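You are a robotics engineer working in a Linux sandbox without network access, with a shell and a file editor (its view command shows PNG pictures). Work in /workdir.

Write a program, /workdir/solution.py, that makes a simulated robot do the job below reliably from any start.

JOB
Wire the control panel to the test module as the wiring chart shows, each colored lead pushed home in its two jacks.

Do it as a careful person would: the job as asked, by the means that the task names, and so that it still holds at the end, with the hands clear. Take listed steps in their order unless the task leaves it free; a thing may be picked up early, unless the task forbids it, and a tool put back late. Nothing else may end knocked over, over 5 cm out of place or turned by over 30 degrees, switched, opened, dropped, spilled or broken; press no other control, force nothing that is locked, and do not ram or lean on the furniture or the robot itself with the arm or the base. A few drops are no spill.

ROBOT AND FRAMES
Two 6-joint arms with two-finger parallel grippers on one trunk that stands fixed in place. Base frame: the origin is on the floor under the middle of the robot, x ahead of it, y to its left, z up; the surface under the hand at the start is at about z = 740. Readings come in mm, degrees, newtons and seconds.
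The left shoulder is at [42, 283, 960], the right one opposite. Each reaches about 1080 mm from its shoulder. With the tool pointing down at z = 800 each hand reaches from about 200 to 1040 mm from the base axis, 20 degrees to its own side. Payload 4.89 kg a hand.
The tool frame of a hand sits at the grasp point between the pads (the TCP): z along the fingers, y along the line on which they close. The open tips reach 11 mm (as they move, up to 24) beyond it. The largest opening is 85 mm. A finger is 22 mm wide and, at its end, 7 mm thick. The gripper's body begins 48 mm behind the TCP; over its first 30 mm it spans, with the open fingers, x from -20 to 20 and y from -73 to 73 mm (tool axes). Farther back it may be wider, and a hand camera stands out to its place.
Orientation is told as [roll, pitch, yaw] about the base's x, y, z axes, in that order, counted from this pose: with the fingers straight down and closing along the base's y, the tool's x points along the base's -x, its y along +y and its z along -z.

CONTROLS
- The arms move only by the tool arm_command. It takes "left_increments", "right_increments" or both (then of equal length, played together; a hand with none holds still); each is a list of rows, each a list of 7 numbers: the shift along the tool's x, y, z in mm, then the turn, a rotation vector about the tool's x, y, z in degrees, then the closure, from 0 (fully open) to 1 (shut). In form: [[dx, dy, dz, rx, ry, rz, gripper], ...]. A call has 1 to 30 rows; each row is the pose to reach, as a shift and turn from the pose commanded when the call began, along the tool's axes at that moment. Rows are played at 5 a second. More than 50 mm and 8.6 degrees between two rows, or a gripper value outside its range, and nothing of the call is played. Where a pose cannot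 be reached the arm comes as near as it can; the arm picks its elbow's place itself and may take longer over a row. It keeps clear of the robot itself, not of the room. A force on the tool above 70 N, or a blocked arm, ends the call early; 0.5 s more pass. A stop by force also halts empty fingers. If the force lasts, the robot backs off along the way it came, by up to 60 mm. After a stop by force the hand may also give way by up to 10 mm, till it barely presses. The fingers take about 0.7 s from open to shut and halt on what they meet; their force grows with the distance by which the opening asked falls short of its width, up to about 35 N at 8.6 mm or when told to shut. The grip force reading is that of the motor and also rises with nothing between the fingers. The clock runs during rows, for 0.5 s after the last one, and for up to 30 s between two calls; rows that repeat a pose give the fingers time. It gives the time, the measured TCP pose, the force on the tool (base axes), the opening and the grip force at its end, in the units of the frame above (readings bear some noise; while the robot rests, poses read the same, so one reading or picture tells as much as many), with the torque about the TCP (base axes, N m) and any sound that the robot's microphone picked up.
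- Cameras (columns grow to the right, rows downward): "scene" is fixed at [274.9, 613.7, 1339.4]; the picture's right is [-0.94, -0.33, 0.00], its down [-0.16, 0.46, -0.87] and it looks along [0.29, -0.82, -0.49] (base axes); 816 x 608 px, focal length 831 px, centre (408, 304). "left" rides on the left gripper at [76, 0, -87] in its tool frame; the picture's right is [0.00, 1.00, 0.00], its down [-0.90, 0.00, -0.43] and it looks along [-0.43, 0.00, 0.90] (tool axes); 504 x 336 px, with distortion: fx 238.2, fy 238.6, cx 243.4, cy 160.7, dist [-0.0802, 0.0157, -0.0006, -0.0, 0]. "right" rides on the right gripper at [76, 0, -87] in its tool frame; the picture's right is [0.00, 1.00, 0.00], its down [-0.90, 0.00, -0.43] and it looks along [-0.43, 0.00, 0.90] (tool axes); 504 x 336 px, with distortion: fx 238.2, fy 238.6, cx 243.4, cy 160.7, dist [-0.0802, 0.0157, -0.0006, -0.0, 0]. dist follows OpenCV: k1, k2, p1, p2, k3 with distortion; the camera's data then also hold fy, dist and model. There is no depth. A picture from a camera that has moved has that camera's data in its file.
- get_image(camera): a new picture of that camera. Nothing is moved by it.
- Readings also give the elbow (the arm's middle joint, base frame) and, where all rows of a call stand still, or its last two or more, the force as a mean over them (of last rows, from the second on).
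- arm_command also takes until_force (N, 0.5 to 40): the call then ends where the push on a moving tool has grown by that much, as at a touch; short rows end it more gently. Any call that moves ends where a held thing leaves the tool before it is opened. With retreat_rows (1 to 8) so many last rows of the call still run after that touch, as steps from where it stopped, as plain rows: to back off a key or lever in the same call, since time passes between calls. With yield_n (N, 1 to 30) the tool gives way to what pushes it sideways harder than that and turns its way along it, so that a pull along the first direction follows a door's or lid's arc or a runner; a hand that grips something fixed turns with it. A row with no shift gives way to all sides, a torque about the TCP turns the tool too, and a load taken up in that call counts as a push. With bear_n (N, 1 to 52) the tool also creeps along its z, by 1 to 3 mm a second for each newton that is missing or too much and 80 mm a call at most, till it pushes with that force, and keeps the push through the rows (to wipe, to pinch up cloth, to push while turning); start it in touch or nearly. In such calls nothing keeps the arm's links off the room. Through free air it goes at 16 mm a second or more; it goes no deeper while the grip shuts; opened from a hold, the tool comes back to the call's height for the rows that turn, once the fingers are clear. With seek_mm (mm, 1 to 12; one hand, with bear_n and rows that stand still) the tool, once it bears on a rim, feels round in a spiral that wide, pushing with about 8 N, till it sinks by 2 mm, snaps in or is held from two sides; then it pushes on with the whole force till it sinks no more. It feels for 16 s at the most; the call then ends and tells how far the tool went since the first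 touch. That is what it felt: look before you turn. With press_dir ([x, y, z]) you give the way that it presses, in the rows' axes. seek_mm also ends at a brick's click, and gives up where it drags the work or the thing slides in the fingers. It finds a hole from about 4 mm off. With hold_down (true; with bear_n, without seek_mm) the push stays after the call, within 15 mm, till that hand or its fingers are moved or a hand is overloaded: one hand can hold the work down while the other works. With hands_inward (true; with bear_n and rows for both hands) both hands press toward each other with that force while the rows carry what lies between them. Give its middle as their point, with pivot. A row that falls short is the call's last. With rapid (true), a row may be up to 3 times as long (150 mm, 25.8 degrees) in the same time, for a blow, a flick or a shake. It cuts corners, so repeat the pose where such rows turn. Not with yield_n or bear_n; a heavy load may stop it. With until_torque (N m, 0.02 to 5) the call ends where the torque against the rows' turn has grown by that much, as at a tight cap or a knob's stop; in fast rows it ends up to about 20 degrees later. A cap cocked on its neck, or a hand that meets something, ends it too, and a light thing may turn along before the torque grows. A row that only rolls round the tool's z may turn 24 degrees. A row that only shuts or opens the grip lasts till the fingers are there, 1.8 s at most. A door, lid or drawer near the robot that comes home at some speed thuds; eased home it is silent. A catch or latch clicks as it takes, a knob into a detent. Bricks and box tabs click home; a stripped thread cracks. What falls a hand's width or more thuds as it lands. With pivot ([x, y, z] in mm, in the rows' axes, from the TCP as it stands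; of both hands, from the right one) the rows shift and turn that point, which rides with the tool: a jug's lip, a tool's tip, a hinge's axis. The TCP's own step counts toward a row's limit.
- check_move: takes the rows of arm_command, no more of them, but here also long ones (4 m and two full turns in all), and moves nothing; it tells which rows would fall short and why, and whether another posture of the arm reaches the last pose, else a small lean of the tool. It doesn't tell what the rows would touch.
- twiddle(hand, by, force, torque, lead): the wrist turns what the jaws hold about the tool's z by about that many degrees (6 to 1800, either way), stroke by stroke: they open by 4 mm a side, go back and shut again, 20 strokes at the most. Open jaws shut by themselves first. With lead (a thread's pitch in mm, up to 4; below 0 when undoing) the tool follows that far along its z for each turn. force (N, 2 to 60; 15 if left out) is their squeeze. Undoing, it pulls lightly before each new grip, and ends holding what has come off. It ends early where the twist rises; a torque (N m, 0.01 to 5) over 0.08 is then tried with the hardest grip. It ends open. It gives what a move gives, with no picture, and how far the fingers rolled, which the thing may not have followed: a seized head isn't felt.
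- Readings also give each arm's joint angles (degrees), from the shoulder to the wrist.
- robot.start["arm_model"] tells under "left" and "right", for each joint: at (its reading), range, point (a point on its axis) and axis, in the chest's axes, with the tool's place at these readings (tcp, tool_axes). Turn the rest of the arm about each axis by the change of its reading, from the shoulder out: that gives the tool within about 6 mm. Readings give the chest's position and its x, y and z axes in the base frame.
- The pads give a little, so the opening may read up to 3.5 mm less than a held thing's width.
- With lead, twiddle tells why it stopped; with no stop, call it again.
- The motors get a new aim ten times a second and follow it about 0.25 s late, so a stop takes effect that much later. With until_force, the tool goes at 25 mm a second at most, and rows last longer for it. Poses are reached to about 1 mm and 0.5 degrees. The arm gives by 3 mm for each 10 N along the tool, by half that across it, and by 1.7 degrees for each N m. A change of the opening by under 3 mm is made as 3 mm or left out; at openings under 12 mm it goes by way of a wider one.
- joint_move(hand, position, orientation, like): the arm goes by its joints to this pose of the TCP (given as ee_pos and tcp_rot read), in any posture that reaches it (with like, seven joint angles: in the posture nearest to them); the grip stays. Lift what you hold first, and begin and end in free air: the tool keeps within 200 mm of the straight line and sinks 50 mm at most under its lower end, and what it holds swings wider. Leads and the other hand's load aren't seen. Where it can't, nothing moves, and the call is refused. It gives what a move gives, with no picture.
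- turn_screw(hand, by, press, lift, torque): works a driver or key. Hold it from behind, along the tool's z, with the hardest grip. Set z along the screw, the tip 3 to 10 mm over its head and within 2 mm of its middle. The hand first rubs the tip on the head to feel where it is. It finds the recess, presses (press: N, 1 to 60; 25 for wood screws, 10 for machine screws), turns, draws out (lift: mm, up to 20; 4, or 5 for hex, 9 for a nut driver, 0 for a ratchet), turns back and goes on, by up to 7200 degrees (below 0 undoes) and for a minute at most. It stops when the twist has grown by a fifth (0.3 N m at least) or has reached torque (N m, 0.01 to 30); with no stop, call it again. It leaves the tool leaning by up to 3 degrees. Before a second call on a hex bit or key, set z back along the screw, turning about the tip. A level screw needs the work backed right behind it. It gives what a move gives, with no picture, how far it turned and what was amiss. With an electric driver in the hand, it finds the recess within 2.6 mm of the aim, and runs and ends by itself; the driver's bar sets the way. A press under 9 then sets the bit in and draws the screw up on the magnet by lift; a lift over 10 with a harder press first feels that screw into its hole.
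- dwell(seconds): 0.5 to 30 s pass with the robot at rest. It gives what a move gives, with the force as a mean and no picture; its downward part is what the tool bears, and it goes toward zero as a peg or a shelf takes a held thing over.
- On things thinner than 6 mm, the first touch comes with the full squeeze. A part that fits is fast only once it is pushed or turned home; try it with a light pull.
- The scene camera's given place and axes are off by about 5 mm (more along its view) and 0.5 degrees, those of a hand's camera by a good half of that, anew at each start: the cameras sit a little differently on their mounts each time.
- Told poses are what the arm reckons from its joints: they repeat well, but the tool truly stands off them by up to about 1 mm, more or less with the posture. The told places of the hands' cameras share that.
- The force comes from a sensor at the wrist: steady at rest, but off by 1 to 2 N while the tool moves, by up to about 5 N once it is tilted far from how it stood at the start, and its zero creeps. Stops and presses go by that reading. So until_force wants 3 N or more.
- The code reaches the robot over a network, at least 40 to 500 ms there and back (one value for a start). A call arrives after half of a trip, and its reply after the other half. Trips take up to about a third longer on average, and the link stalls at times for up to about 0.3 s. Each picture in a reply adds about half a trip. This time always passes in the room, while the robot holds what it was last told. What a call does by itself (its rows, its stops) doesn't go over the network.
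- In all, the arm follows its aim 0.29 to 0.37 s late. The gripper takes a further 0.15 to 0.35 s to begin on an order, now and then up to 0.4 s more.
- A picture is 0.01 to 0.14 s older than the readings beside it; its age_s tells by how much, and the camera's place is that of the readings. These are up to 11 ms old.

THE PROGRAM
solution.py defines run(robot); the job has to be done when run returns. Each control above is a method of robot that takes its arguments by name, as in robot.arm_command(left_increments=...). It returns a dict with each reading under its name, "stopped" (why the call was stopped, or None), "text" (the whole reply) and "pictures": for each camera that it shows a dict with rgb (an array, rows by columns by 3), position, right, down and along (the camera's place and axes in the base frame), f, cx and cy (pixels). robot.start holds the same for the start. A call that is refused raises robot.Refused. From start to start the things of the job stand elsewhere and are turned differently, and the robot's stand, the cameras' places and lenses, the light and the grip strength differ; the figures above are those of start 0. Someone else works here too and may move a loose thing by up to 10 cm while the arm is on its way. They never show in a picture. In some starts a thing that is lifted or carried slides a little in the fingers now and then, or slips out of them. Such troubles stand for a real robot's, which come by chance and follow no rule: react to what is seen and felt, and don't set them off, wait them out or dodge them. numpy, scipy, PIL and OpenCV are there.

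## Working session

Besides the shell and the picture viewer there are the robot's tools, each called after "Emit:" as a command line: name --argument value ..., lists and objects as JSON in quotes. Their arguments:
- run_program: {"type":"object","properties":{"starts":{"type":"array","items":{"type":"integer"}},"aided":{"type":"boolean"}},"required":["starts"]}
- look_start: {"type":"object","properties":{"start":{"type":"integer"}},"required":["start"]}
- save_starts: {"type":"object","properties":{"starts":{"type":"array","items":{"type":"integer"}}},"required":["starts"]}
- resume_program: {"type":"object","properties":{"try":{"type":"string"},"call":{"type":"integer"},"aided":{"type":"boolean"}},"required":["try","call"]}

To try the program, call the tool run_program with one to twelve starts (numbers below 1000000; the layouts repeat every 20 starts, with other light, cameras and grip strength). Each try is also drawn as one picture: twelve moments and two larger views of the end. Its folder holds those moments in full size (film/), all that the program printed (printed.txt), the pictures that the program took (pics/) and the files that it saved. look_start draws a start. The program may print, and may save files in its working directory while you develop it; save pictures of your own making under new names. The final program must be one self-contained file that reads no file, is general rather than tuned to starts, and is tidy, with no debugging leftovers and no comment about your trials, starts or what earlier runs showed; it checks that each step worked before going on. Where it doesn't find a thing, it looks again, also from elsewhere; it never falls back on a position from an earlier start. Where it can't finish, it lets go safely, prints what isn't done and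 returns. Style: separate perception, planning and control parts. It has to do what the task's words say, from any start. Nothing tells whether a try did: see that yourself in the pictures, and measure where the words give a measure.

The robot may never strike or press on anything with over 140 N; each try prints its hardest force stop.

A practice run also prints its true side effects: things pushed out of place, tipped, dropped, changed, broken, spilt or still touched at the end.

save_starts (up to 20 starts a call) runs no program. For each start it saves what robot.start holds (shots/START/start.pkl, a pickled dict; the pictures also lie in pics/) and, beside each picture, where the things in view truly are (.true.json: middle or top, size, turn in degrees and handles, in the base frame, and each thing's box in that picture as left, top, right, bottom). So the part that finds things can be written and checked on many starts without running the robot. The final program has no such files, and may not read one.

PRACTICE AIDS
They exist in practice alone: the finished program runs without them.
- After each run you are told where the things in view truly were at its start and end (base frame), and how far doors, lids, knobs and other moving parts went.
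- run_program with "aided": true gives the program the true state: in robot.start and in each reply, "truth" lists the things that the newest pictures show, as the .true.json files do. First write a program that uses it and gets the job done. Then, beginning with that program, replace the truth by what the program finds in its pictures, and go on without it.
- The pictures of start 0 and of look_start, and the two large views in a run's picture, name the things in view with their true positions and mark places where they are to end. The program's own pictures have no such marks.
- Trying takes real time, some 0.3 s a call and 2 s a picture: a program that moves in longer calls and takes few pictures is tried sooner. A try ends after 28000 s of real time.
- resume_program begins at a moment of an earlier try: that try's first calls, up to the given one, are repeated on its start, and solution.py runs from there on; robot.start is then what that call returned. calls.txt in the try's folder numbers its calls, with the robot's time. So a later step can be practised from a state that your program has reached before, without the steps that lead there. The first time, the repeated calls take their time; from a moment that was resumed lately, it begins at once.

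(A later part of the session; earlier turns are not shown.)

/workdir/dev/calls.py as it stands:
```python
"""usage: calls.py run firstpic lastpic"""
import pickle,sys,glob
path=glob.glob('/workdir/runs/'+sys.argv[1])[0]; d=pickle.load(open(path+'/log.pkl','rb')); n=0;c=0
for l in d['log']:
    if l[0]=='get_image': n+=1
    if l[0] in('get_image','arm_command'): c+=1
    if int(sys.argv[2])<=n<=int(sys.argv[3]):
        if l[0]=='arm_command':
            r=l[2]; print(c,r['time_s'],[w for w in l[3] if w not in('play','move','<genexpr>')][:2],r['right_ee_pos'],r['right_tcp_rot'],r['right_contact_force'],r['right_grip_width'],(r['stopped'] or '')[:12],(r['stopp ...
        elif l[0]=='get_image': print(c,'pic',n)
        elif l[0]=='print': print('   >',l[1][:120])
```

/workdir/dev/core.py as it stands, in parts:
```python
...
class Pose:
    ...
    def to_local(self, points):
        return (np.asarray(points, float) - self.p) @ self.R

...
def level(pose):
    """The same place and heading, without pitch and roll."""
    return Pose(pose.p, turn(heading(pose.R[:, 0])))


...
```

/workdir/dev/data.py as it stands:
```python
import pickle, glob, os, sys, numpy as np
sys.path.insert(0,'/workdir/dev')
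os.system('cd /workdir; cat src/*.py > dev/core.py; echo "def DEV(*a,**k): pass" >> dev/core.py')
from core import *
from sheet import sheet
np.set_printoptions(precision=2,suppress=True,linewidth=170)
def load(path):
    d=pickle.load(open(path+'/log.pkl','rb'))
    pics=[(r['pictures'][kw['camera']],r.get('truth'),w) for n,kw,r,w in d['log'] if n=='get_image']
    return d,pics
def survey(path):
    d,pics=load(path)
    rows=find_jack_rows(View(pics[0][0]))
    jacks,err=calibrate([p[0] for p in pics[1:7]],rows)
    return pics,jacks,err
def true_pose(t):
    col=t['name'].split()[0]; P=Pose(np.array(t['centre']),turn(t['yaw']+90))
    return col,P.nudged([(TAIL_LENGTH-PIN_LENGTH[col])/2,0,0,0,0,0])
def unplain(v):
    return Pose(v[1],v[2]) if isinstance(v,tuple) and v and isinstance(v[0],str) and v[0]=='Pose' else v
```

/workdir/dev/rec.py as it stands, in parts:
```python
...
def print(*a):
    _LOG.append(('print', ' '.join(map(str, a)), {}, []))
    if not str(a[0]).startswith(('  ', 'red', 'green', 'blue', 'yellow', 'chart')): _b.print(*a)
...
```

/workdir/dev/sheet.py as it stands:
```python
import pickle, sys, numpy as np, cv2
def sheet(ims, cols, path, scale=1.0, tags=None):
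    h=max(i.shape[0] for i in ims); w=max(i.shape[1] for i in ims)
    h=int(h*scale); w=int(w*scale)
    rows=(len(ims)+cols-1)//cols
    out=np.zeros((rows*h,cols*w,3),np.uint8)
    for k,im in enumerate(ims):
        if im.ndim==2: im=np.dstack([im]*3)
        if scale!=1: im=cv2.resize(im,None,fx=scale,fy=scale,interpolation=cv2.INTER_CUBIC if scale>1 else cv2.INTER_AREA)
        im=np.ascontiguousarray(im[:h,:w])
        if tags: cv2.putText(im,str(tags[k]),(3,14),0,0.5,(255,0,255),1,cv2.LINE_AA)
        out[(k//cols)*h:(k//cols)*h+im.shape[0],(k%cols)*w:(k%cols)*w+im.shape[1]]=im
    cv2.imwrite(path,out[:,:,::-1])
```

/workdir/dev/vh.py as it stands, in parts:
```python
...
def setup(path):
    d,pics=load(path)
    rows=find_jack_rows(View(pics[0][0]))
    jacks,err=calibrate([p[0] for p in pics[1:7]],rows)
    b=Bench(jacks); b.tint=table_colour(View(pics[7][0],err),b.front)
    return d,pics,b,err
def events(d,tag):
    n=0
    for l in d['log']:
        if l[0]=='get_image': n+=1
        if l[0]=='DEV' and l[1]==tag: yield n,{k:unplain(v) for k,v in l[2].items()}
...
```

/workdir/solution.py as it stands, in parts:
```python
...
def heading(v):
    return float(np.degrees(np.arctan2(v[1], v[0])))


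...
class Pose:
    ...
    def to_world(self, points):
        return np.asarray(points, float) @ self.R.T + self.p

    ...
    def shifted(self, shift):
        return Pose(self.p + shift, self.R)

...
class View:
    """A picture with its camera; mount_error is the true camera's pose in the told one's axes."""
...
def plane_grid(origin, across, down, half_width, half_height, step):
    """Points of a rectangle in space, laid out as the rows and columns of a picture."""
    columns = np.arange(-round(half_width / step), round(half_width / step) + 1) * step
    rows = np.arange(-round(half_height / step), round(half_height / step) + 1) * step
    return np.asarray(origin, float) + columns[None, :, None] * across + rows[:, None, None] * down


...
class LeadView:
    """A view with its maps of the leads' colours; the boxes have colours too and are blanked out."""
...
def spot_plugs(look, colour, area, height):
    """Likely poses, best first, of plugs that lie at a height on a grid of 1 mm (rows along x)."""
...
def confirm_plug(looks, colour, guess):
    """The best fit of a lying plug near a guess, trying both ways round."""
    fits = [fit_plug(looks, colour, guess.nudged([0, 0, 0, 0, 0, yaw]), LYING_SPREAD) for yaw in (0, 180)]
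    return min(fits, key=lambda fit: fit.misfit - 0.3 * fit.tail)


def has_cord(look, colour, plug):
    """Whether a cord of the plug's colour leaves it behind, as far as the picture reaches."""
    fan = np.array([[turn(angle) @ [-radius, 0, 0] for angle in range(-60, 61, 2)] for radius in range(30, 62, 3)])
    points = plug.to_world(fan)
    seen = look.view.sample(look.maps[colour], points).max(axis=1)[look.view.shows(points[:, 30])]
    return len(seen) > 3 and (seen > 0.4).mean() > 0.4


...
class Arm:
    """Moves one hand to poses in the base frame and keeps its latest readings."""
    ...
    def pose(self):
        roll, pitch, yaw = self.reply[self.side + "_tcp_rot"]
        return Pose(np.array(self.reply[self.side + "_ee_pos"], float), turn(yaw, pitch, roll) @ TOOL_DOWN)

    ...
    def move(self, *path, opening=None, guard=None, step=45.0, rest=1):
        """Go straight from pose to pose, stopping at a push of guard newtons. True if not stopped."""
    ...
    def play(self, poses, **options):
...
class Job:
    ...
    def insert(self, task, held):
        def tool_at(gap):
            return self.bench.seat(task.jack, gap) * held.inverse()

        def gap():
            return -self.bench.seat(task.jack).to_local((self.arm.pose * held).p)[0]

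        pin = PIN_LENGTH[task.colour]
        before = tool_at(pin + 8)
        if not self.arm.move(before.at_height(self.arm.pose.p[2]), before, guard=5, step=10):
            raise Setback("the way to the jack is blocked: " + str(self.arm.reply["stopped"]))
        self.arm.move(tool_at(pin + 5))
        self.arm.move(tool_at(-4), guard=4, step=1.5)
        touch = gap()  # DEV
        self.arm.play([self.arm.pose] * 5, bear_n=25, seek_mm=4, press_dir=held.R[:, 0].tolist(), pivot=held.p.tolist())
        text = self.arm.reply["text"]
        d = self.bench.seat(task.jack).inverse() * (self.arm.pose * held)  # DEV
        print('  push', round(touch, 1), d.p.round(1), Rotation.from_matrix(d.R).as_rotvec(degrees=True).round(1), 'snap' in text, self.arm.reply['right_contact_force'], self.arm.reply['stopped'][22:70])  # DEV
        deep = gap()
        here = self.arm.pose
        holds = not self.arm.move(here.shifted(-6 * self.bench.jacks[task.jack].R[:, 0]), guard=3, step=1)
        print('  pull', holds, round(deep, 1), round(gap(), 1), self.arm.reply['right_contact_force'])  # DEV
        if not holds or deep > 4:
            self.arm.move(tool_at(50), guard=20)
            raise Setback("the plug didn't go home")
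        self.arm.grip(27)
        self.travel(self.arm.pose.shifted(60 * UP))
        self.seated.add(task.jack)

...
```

```bash
cd /workdir/dev && cat > vm.py <<'EOF'
"""usage: vm.py cols scale run:n,n,n run:n,n"""
from data import *
ims=[];tags=[]
for a in sys.argv[3:]:
    r,ks=a.split(':'); d,pics=load(glob.glob('/workdir/runs/'+r)[0])
    for k in ks.split(','):
        ims.append(pics[min(int(k),len(pics))-1][0]['rgb'][:250]); tags.append(r[4:]+' '+k)
sheet(ims,int(sys.argv[1]),'z.png',float(sys.argv[2]),tags)
EOF
python vm.py 4 0.95 007_start10:41,46,47,48,58,63,64,65,84,90,102,108 007_start6:10,17,27,52 007_start2:10,17,59,90,97,103,109,117; python calls.py 007_start10 46 48; python calls.py 007_start1 43 46
```

```text
130 pic 46
131 308.3 ['carry', 'wire'] [605.9, -151.7, 827.5] [0.2, -0.1, -0.1] [0.0, 0.0, -0.4] 12.8   
132 pic 47
   >   held [ 0.2 -0.5 -0. ] [ 0.2 -4.6  0.3] [0.95 0.06 1.  ] 12.8
133 313.2 ['insert', 'wire'] [657.1, -151.5, 799.5] [0.2, -0.1, -0.1] [-0.1, -0.2, 0.1] 12.8   
134 314.5 ['insert', 'wire'] [659.6, -151.7, 799.6] [-0.2, 0.2, -0.1] [-0.4, -0.1, 0.6] 12.8   
135 316.7 ['insert', 'wire'] [665.5, -151.4, 799.0] [-0.2, 0.3, -0.1] [-0.2, 1.3, -3.2] 12.8 stopped in r : the force on the tool changed by as much as  
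136 320.9 ['insert', 'wire'] [673.9, -150.6, 798.8] [-1.1, 0.5, -0.6] [-1.5, 0.2, -0.2] 12.8 stopped in r : it sank and bears again, or is held from two 
   >   push 12.9 [-4.6  0.8 -1.2] [-1.1  0.5 -0.5] False [-1.5, 0.2, -0.2] t hand): it sank and bears again, or is held fro
137 322.5 ['insert', 'wire'] [673.9, -150.6, 798.8] [-1.2, 0.5, -0.6] [0.3, -0.5, 0.1] 12.8 stopped in r : the force on the tool changed by as much as  
   >   pull True 4.6 4.6 [0.3, -0.5, 0.1]
138 325.5 ['insert', 'wire'] [628.5, -151.6, 799.2] [0.0, 0.3, 0.0] [-0.2, -0.2, -0.1] 12.8   
   > Setback: the plug didn't go home
139 328.8 ['let_go', 'wire'] [609.0, -151.7, 768.8] [-0.2, -0.1, 0.0] [-0.6, -0.5, 0.2] 12.8   
140 330.7 ['grip', 'let_go'] [609.0, -151.8, 768.8] [0.2, -0.3, 0.0] [-0.4, -0.4, 0.2] 27.2   
141 332.3 ['let_go', 'wire'] [609.2, -151.5, 854.2] [0.3, -0.3, 0.0] [0.1, 0.2, 0.0] 27.2   
142 334.5 ['travel', 'look_from'] [554.0, -105.1, 995.6] [-0.3, -8.0, 0.0] [0.2, -0.2, -0.3] 85.1   
143 pic 48
144 341.0 ['travel', 'look_from'] [473.7, -256.1, 971.1] [0.0, -8.1, 0.0] [0.3, -0.1, 0.2] 85.1   
125 pic 43
126 305.8 ['carry', 'wire'] [556.6, 88.9, 826.2] [0.0, 0.0, 0.3] [-0.5, -0.8, -0.5] 13.3   
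127 pic 44
   >   held [-3.8  0.  -0. ] [-0.9 -1.9  1.2] [0.92 0.09 1.  ] 13.3
128 311.1 ['insert', 'wire'] [612.7, 88.2, 799.0] [-0.3, -0.1, -0.1] [-0.3, 0.2, -0.5] 13.3   
129 312.7 ['insert', 'wire'] [615.1, 88.6, 798.3] [0.1, 0.2, -0.1] [-0.9, 0.4, 0.0] 13.3   
130 315.0 ['insert', 'wire'] [621.1, 89.3, 798.1] [0.1, 0.2, -0.1] [-1.0, -0.4, -2.0] 13.3 stopped in r : the force on the tool changed by as much as  
131 332.9 ['insert', 'wire'] [622.6, 88.9, 793.4] [1.4, -0.5, 0.8] [-10.1, 2.1, -1.2] 13.3   
```

View /workdir/dev/z.png

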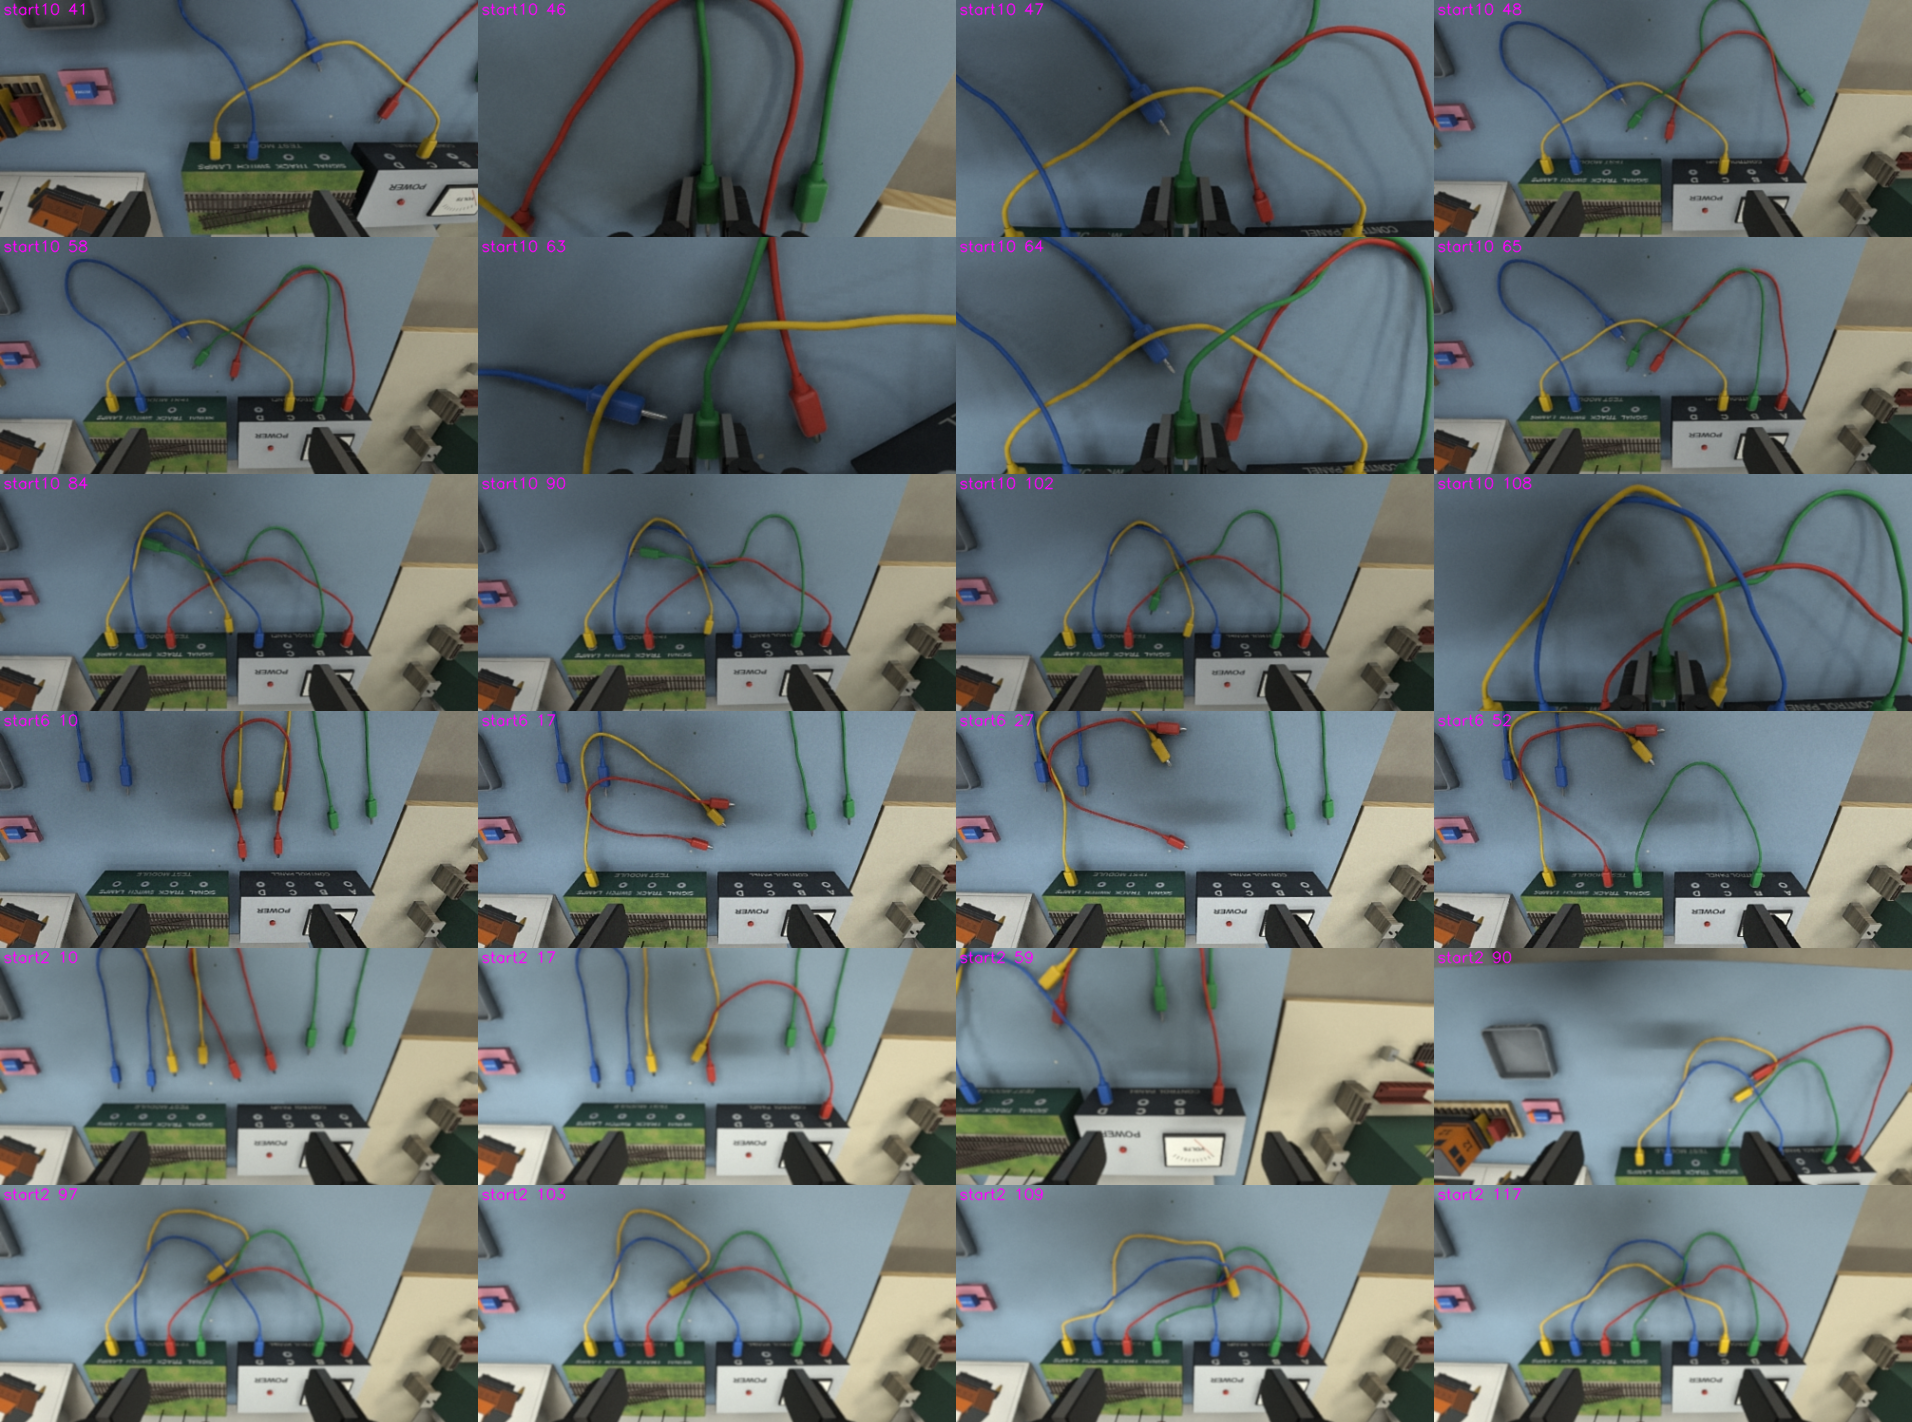

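```bash
cd /workdir/dev && cat > t5.py <<'EOF'
from vh import *
for path in sorted(glob.glob('/workdir/runs/007_*')):
    d,pics=load(path); out=[]
    prints={}
    n=0
    for l in d['log']:
        if l[0]=='get_image': n+=1
        if l[0]=='print' and l[1].startswith('  held'): prints[n]=l[1]
    for n,e in events(d,'held'):
        P=e['tool']*e['held']; c=e['task']['colour']
        r=[]
        for k,Q in ((n-1,P),):
            ts=[t for t in pics[k][1] if t['name']==c+' plug']
            t=min(ts,key=lambda t:np.linalg.norm(np.array(t['centre'])-P.p))
            dd=level(P).to_local(true_pose(t)[1].p)
            import re
            v=[float(a) for a in re.findall(r'-?\d+\.?\d*',prints[n])]
            if abs(dd[0]-1)>1.6 or abs(dd[2])>1.3 or abs(t['tilt']-90)>3 or abs(v[0])>2: print(path[-7:],n,c,dd.round(1),t['tilt'],t['foot_top_z'],'fit x',v[0],'p',v[4])
            else: out.append((v[0],v[4],dd[0],dd[2]))
    print(path[-7:],'normal',np.mean(out,0),np.std(out,0))
EOF
python t5.py; sed -n '133,138p' ../runs/007_start10/calls.txt | cut -c1-200
```

```text
_start1 44 yellow [ 3.7 -0.9 -8.5] 122 [781.0, 817.0] fit x -3.8 p -1.9
_start1 normal [-0.12 -0.92  1.43 -0.01] [0.83 1.83 0.53 0.25]
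start10 64 green [ 0.8  0.2 -0.1] 86 [800.0, 816.0] fit x -0.0 p 2.0
start10 96 green [ 0.4  0.2 -0.4] 83 [799.0, 818.0] fit x -0.3 p 4.0
start10 108 green [ 4.4 -0.2 -0.6] 78 [796.0, 820.0] fit x 3.2 p 4.5
start10 115 green [ 1.6 -0.3 -1. ] 79 [796.0, 819.0] fit x -0.7 p 9.1
start10 122 green [ 1.6 -0.2 -1.4] 78 [795.0, 819.0] fit x -0.2 p 11.4
start10 129 green [ 0.5  0.4 -2.1] 77 [794.0, 818.0] fit x -1.0 p 12.1
start10 136 green [ 1.4 -0.3 -2. ] 78 [796.0, 819.0] fit x -1.1 p 10.5
start10 143 green [ 1.5 -0.6 -0.5] 78 [796.0, 819.0] fit x 0.6 p 10.9
start10 150 green [ 1.4 -0.3 -1.5] 78 [795.0, 819.0] fit x -0.8 p 10.8
start10 normal [ 0.19 -1.14  1.76 -0.47] [0.35 3.49 0.34 0.27]
start11 68 blue [11.1  0.3  0.5] 90 [801.0, 814.0] fit x 8.2 p -22.7
start11 75 blue [-1.8  0.3 -0.2] 66 [791.0, 824.0] fit x -3.5 p 23.7
start11 normal [-0.33 -1.87  0.89  0.45] [0.55 2.46 0.58 0.28]
start17 69 blue [2.8 0.5 0.5] 90 [802.0, 815.0] fit x 1.7 p -11.2
start17 normal [-0.73 -6.07  0.65 -0.01] [0.31 2.99 0.6  0.34]
_start2 115 yellow [-7.9  0.3  1.5] 81 [799.0, 819.0] fit x -7.2 p 12.9
_start2 normal [-0.76 -1.27  0.12  0.14] [0.35 1.96 0.34 0.26]
_start6 normal [-0.42 -5.93  1.39 -0.25] [0.49 3.06 0.56 0.12]
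133 313.2 s arm_command
134 314.5 s arm_command
135 316.7 s arm_command
136 320.9 s arm_command
137 322.5 s arm_command
138 325.5 s arm_command
```

```bash
cd /workdir && cat > dev/x1.py <<'EOF'
def DEV(*a, **k): pass
def run(robot):
    A = Arm(robot, 'right'); A.closure = 1.0
    def state(tag):
        r = A.reply
        t = min((t for t in robot.get_image(camera='right')['truth'] if t['name'] == 'green plug'), key=lambda t: -t['centre'][2])
        print(tag, r['time_s'], r['right_ee_pos'], r['right_tcp_rot'], r['right_contact_force'], r['right_torque'], r['right_gripper_force'], r.get('heard'), '|', t['centre'], t['tilt'], t['yaw'])
    state('start')
    A.play([A.pose] * 5, bear_n=25, seek_mm=4, press_dir=[-1, 0, 0], pivot=[-3, 0, 19])
    print(A.reply['text'][A.reply['text'].find('chest axes') + 60:][:500]); state('seek')
    for k in range(7):
        A.move(A.pose.shifted([1.5, 0, 0]), rest=2); state('push')
EOF
cat src/*.py dev/x1.py > solution.py
```

```text
(no output)
```

Emit:
resume_program --try "007_start10" --call 135 --aided true

```text
start 10: the program ran to its end; ended at 338 s after 17 calls; force stops 0; side effects: wr green lead m is still touched; picture: runs/008_start10/film.png
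truly, at the start (base frame, mm): green lead middle [472.0, 58.0, 743.0]; green plug middle [577.0, 110.0, 746.0], turned -78.0 degrees; green plug middle [589.0, 53.0, 746.0], turned -78.0 degrees; red lead middle [534.0, -16.0, 743.0]; red plug middle [649.0, -7.0, 746.0], turned -100.0 degrees; red plug middle [639.0, -64.0, 746.0], turned -100.0 degrees; yellow lead middle [539.0, -187.0, 743.0]; yellow plug middle [651.0, -168.0, 746.0], turned -91.0 degrees; yellow plug middle [650.0, -226.0, 746.0], turned -91.0 degrees; blue lead middle [416.0, -226.0, 742.0]; blue plug middle [533.0, -229.0, 746.0], turned -106.0 degrees; blue plug middle [518.0, -285.0, 746.0], turned -106.0 degrees; new decoder middle [610.0, -455.0, 755.0], turned -90.0 degrees; antistatic pad middle [610.0, -455.0, 746.0], turned -90.0 degrees; track signal middle [635.0, 320.0, 781.0], turned 180.0 degrees; stone abutment middle [700.0, 285.0, 770.0], turned -90.0 degrees
truly, at the end (base frame, mm): green lead middle [552.0, -50.0, 750.0]; green plug middle [581.0, 110.0, 746.0], turned -40.0 degrees; green plug middle [683.0, -151.0, 780.0], turned -90.0 degrees; red lead middle [579.0, -22.0, 756.0]; red plug middle [681.0, 85.0, 780.0], turned -90.0 degrees; red plug middle [673.0, -83.0, 746.0], turned -67.0 degrees; yellow lead middle [601.0, -153.0, 763.0]; yellow plug middle [681.0, -11.0, 780.0], turned -90.0 degrees; yellow plug middle [681.0, -295.0, 780.0], turned -92.0 degrees; blue lead middle [543.0, -271.0, 752.0]; blue plug middle [572.0, -176.0, 746.0], turned -57.0 degrees; blue plug middle [683.0, -247.0, 780.0], turned -90.0 degrees; wiring chart middle [928.0, -99.0, 885.0], turned -89.0 degrees; new decoder middle [610.0, -455.0, 755.0], turned -90.0 degrees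; antistatic pad middle [610.0, -455.0, 746.0], turned -90.0 degrees; scrap tray middle [505.0, -455.0, 751.0], turned -90.0 degrees
start 316.7 [665.6, -151.4, 798.9] [-0.2, 0.3, -0.1] [-0.2, 1.3, -3.2] [0.09, 0.19, 0.08] 24.6 None | [671.0, -151.0, 779.0] 93 -90.0
0.0, 1.0]]
heard: snap
stopped in row 5 (right hand): it sank and bears again, or is held from two sides; the commanded pose is now the measured one
seek 323.6 [678.3, -150.4, 799.8] [-1.7, 1.6, -0.5] [-2.9, -0.5, 0.2] [0.05, 0.03, 0.02] 25.0 snap | [683.0, -151.0, 780.0] 91 -90.0
push 325.6 [678.3, -150.4, 799.9] [-1.8, 1.7, -0.5] [-8.3, -1.2, 3.6] [-0.02, 0.02, 0.01] 24.7 None | [683.0, -151.0, 780.0] 91 -90.0
push 327.6 [678.3, -150.4, 799.9] [-1.7, 1.9, -0.5] [-10.5, -0.3, 4.2] [-0.01, 0.07, 0.01] 25.0 None | [683.0, -151.0, 780.0] 91 -90.0
push 329.6 [678.5, -150.3, 800.0] [-1.8, 2.1, -0.5] [-13.8, -1.6, 5.3] [-0.02, 0.11, -0.01] 24.2 None | [683.0, -151.0, 780.0] 91 -90.0
push 331.7 [678.6, -150.3, 800.1] [-1.9, 2.4, -0.5] [-20.3, -2.4, 7.3] [-0.02, 0.2, -0.02] 24.6 None | [683.0, -151.0, 780.0] 90 -90.0
push 333.8 [678.7, -150.3, 800.2] [-1.9, 2.5, -0.5] [-23.2, -1.7, 7.8] [-0.01, 0.25, 0.0] 25.0 None | [683.0, -151.0, 780.0] 90 -90.0
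push 335.8 [679.0, -150.5, 799.9] [-1.9, 2.8, -0.5] [-27.0, -2.9, 8.4] [-0.06, 0.35, -0.01] 24.4 None | [683.0, -151.0, 780.0] 90 -90.0
push 337.9 [679.4, -150.5, 799.8] [-1.9, 3.1, -0.5] [-28.7, -1.9, 6.8] [-0.02, 0.44, -0.02] 25.0 None | [683.0, -151.0, 780.0] 90 -90.0
```

```bash
cd /workdir
cat > dev/x1.py <<'EOF'
def DEV(*a, **k): pass
def run(robot):
    A = Arm(robot, 'right'); A.closure = 1.0
    def state(tag):
        r = A.reply
        t = min((t for t in robot.get_image(camera='right')['truth'] if t['name'] == 'green plug'), key=lambda t: -t['centre'][2])
        print(tag, r['right_ee_pos'][0], r['right_contact_force'][0], r.get('heard'), '|', t['centre'][0], t['tilt'])
    A.play([A.pose] * 5, bear_n=25, seek_mm=4, press_dir=[-1, 0, 0], pivot=[-3, 0, 19]); state('seek')
    for k in range(9):
        A.move(A.pose.shifted([-0.8, 0, 0]), rest=2); state('pull')
    A.play([A.pose] * 10, bear_n=25, yield_n=2, press_dir=[-1, 0, 0], pivot=[-3, 0, 19]); state('bear'); print(A.reply['stopped'], A.reply['right_tcp_rot'], A.reply['right_contact_force'])
EOF
cat src/*.py dev/x1.py > solution.py
cd dev; cat > t6.py <<'EOF'
from vh import *
d,pics,b,err=setup('/workdir/runs/007_start17')
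for k in (70,71):
    look=LeadView(View(pics[k-1][0],err),b)
    area = plane_grid(b.front.to_world([-210, 0, 0]), np.array([0, 1.0, 0]), np.array([1.0, 0, 0]), 520, 220, 1.0)
    for g in spot_plugs(look,'red',area,b.table+6.5):
        f=confirm_plug([look],'red',g); print(k,g.p.round(),f.pose.p.round(),round(heading(f.pose.R[:,0])),np.round([f.filled,f.misfit,f.tail],2),has_cord(look,'red',f.pose))
EOF
python t6.py; python vm.py 3 1.2 007_start17:70,71 007_start1:43,44 007_start11:67,68
```

```text
70 [644. 447. 746.] [650. 458. 748.] 94 [0.93 0.1  0.58] False
70 [649. 462. 746.] [650. 459. 747.] 96 [0.92 0.09 0.57] False
70 [556.  27. 746.] [554.  27. 746.] -11 [0.73 0.19 0.67] True
70 [ 549. -379.  746.] [ 553. -375.  746.] 145 [0.57 0.46 0.82] False
70 [629. 205. 746.] [650. 209. 747.] 6 [0.55 0.18 0.89] True
70 [ 564. -387.  746.] [ 554. -377.  746.] 148 [0.58 0.45 0.84] False
71 [ 584. -438.  746.] [ 596. -448.  748.] 169 [0.94 0.07 0.95] True
71 [ 571. -381.  746.] [ 556. -374.  746.] 165 [0.62 0.46 0.97] False
71 [ 619. -461.  746.] [ 603. -453.  747.] 117 [0.95 0.08 1.  ] True
71 [558.  28. 746.] [556.  28. 746.] -13 [0.63 0.27 0.32] True
71 [ 553. -377.  746.] [ 555. -373.  746.] 162 [0.61 0.48 0.98] False
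71 [ 603. -440.  746.] [ 600. -450.  748.] 125 [0.94 0.1  1.  ] True
```

View /workdir/dev/z.png

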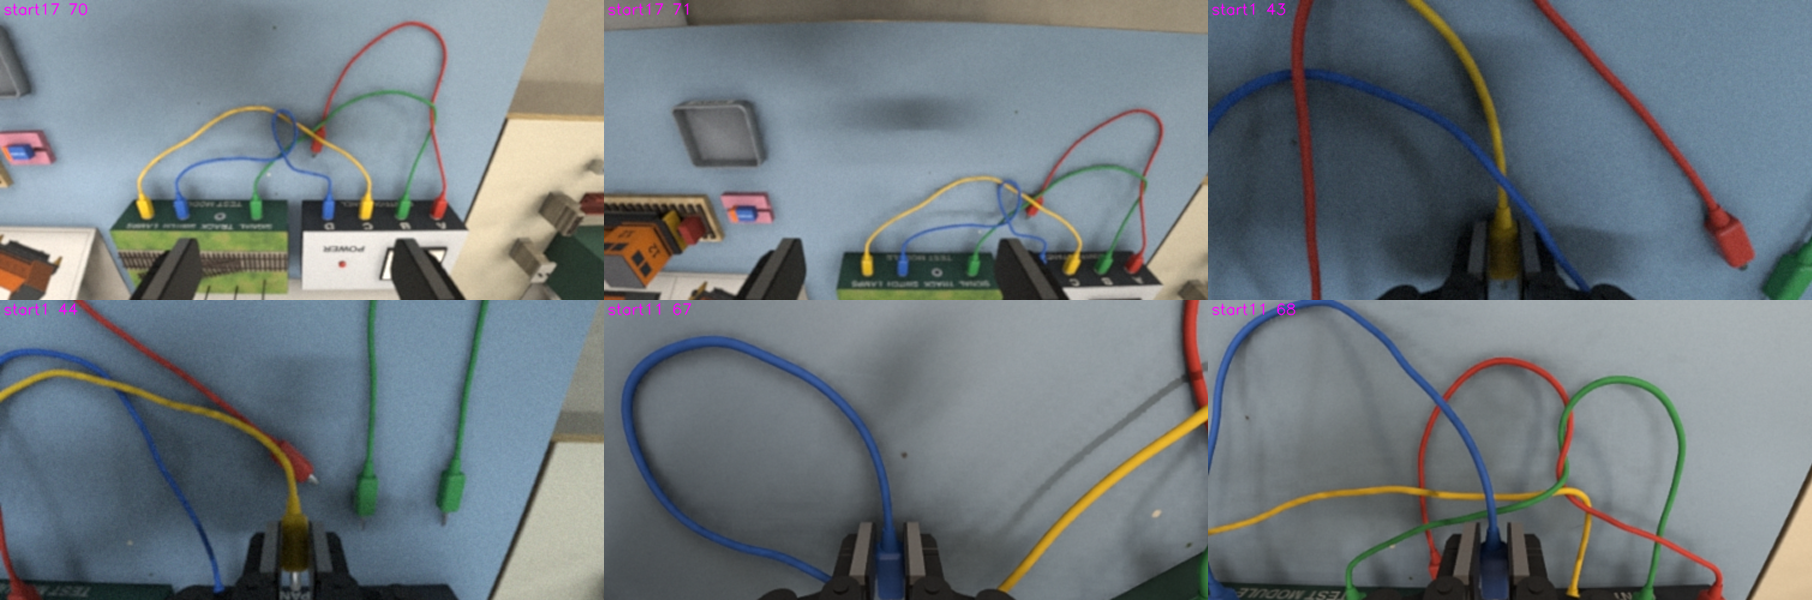

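Emit:
resume_program --try "007_start10" --call 135 --aided true

```text
start 10: the program ran to its end; ended at 344 s after 22 calls; force stops 0; side effects: wr green lead m is still touched; picture: runs/009_start10/film.png
truly, at the start (base frame, mm): green lead middle [472.0, 58.0, 743.0]; green plug middle [577.0, 110.0, 746.0], turned -78.0 degrees; green plug middle [589.0, 53.0, 746.0], turned -78.0 degrees; red lead middle [534.0, -16.0, 743.0]; red plug middle [649.0, -7.0, 746.0], turned -100.0 degrees; red plug middle [639.0, -64.0, 746.0], turned -100.0 degrees; yellow lead middle [539.0, -187.0, 743.0]; yellow plug middle [651.0, -168.0, 746.0], turned -91.0 degrees; yellow plug middle [650.0, -226.0, 746.0], turned -91.0 degrees; blue lead middle [416.0, -226.0, 742.0]; blue plug middle [533.0, -229.0, 746.0], turned -106.0 degrees; blue plug middle [518.0, -285.0, 746.0], turned -106.0 degrees; new decoder middle [610.0, -455.0, 755.0], turned -90.0 degrees; antistatic pad middle [610.0, -455.0, 746.0], turned -90.0 degrees; track signal middle [635.0, 320.0, 781.0], turned 180.0 degrees; stone abutment middle [700.0, 285.0, 770.0], turned -90.0 degrees
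truly, at the end (base frame, mm): green lead middle [552.0, -49.0, 750.0]; green plug middle [582.0, 110.0, 746.0], turned -40.0 degrees; green plug middle [683.0, -151.0, 779.0], turned -90.0 degrees; red lead middle [579.0, -21.0, 756.0]; red plug middle [681.0, 85.0, 780.0], turned -90.0 degrees; red plug middle [673.0, -84.0, 746.0], turned -69.0 degrees; yellow lead middle [601.0, -153.0, 763.0]; yellow plug middle [681.0, -11.0, 780.0], turned -90.0 degrees; yellow plug middle [681.0, -295.0, 780.0], turned -92.0 degrees; blue lead middle [543.0, -271.0, 752.0]; blue plug middle [573.0, -176.0, 746.0], turned -57.0 degrees; blue plug middle [683.0, -247.0, 780.0], turned -90.0 degrees; wiring chart middle [928.0, -99.0, 885.0], turned -89.0 degrees; new decoder middle [610.0, -455.0, 755.0], turned -90.0 degrees; antistatic pad middle [610.0, -455.0, 746.0], turned -90.0 degrees; scrap tray middle [505.0, -455.0, 751.0], turned -90.0 degrees
seek 674.9 0.9 None | 681.0 92
pull 674.9 2.3 None | 681.0 92
pull 674.8 5.8 None | 681.0 92
pull 674.8 9.2 None | 680.0 92
pull 674.7 9.0 None | 680.0 92
pull 674.7 13.2 None | 680.0 93
pull 674.2 14.4 None | 680.0 93
pull 669.4 2.5 None | 675.0 93
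pull 667.6 -1.8 None | 673.0 92
pull 667.4 -0.6 None | 673.0 93
bear 678.1 -23.1 snap | 683.0 92
None [-1.3, 1.9, -0.3] [-23.1, -1.2, 2.4]
```

```bash
cd /workdir/dev && cat > loosen.py <<'EOF'
"""which steps moved a seated plug"""
import pickle,sys,glob,numpy as np
for path in sorted(glob.glob('/workdir/runs/'+sys.argv[1]+'*')):
    d=pickle.load(open(path+'/log.pkl','rb')); seen={}; n=0; ops=[]
    for l in d['log']:
        if l[0]=='arm_command':
            w=[w for w in l[3] if w not in('play','move','<genexpr>','grip')]
            if w and w[0] not in('travel',): ops.append((n,w[0],bool(l[2]['stopped']),round(float(np.linalg.norm(l[2]['right_contact_force'])),1)))
        if l[0]!='get_image': continue
        n+=1
        for t in l[2].get('truth',[]):
            if not t['name'].endswith('plug') or 'carry' in l[3] or abs(t['centre'][2]-780)>3.5: continue
            key=(t['name'],round(t['centre'][1]/48.0*1.0) if False else next((k[1] for k in seen if k[0]==t['name'] and abs(k[1]-t['centre'][1])<10),t['centre'][1]))
            if key in seen and abs(t['centre'][0]-seen[key][0])>1.5:
                print(path[14:],key,'x',seen[key][0],'->',t['centre'][0],t['yaw'],'pics',seen[key][1],n,[o for o in ops if o[0]>=seen[key][1] and (o[2] or o[3]>2.5)][:4]); seen[key]=(t['centre'][0],n)
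            seen[key]=(seen.get(key,(t['centre'][0],))[0],n)
EOF
python loosen.py 007; python calls.py 007_start10 68 70
```

```text
007_start10 ('yellow plug', -295.0) x 681.0 -> 678.0 -93.0 pics 69 70 [(69, 'take', True, 1.8), (69, 'let_go', False, 2.9), (69, 'let_go', False, 10.8)]
007_start10 ('red plug', -199.0) x 681.0 -> 679.0 -95.0 pics 101 102 [(101, 'take', True, 2.2)]
007_start2 ('red plug', -49.0) x 681.0 -> 679.0 -94.0 pics 108 109 [(108, 'carry', True, 2.4), (108, 'let_go', False, 2.6)]
202 pic 68
   >   grasp (-35, -35, 21.0, np.float64(1.7)) -29.0 309
203 479.4 ['take', 'wire'] [585.9, -139.7, 842.5] [0.2, 0.1, -24.6] [0.0, -0.2, 0.4] 21.2   
204 483.6 ['take', 'wire'] [586.1, -139.5, 766.8] [0.2, -0.4, -24.6] [-0.3, 0.5, 0.3] 21.2   
205 pic 69
206 486.1 ['grip', 'take'] [586.1, -139.5, 766.8] [0.2, -0.4, -24.6] [0.0, 0.4, 0.5] 2.3   
207 488.8 ['take', 'wire'] [554.7, -132.2, 767.5] [0.2, -0.4, -24.6] [1.7, -0.3, 0.4] 2.3 stopped in r : the force on the tool changed by as much as  
   > Setback: the plug had to be drawn into the open first
208 491.9 ['grip', 'let_go'] [555.5, -132.3, 767.1] [0.2, -0.4, -24.7] [2.5, 0.3, 1.4] 28.1   
209 493.5 ['let_go', 'wire'] [557.9, -131.8, 853.9] [0.2, -0.8, -24.8] [9.3, 1.5, -5.3] 28.1   
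210 495.7 ['travel', 'look_from'] [552.3, -105.9, 996.2] [0.1, -7.5, -0.2] [0.3, 0.1, 0.1] 84.8   pop
211 pic 70
   > red 5 [ 605. -119.  747.] -29 3 495.7
212 502.9 ['travel', 'look_from'] [681.0, -110.6, 858.8] [-0.3, 0.0, -29.2] [-0.1, -0.8, 0.2] 59.9   
```

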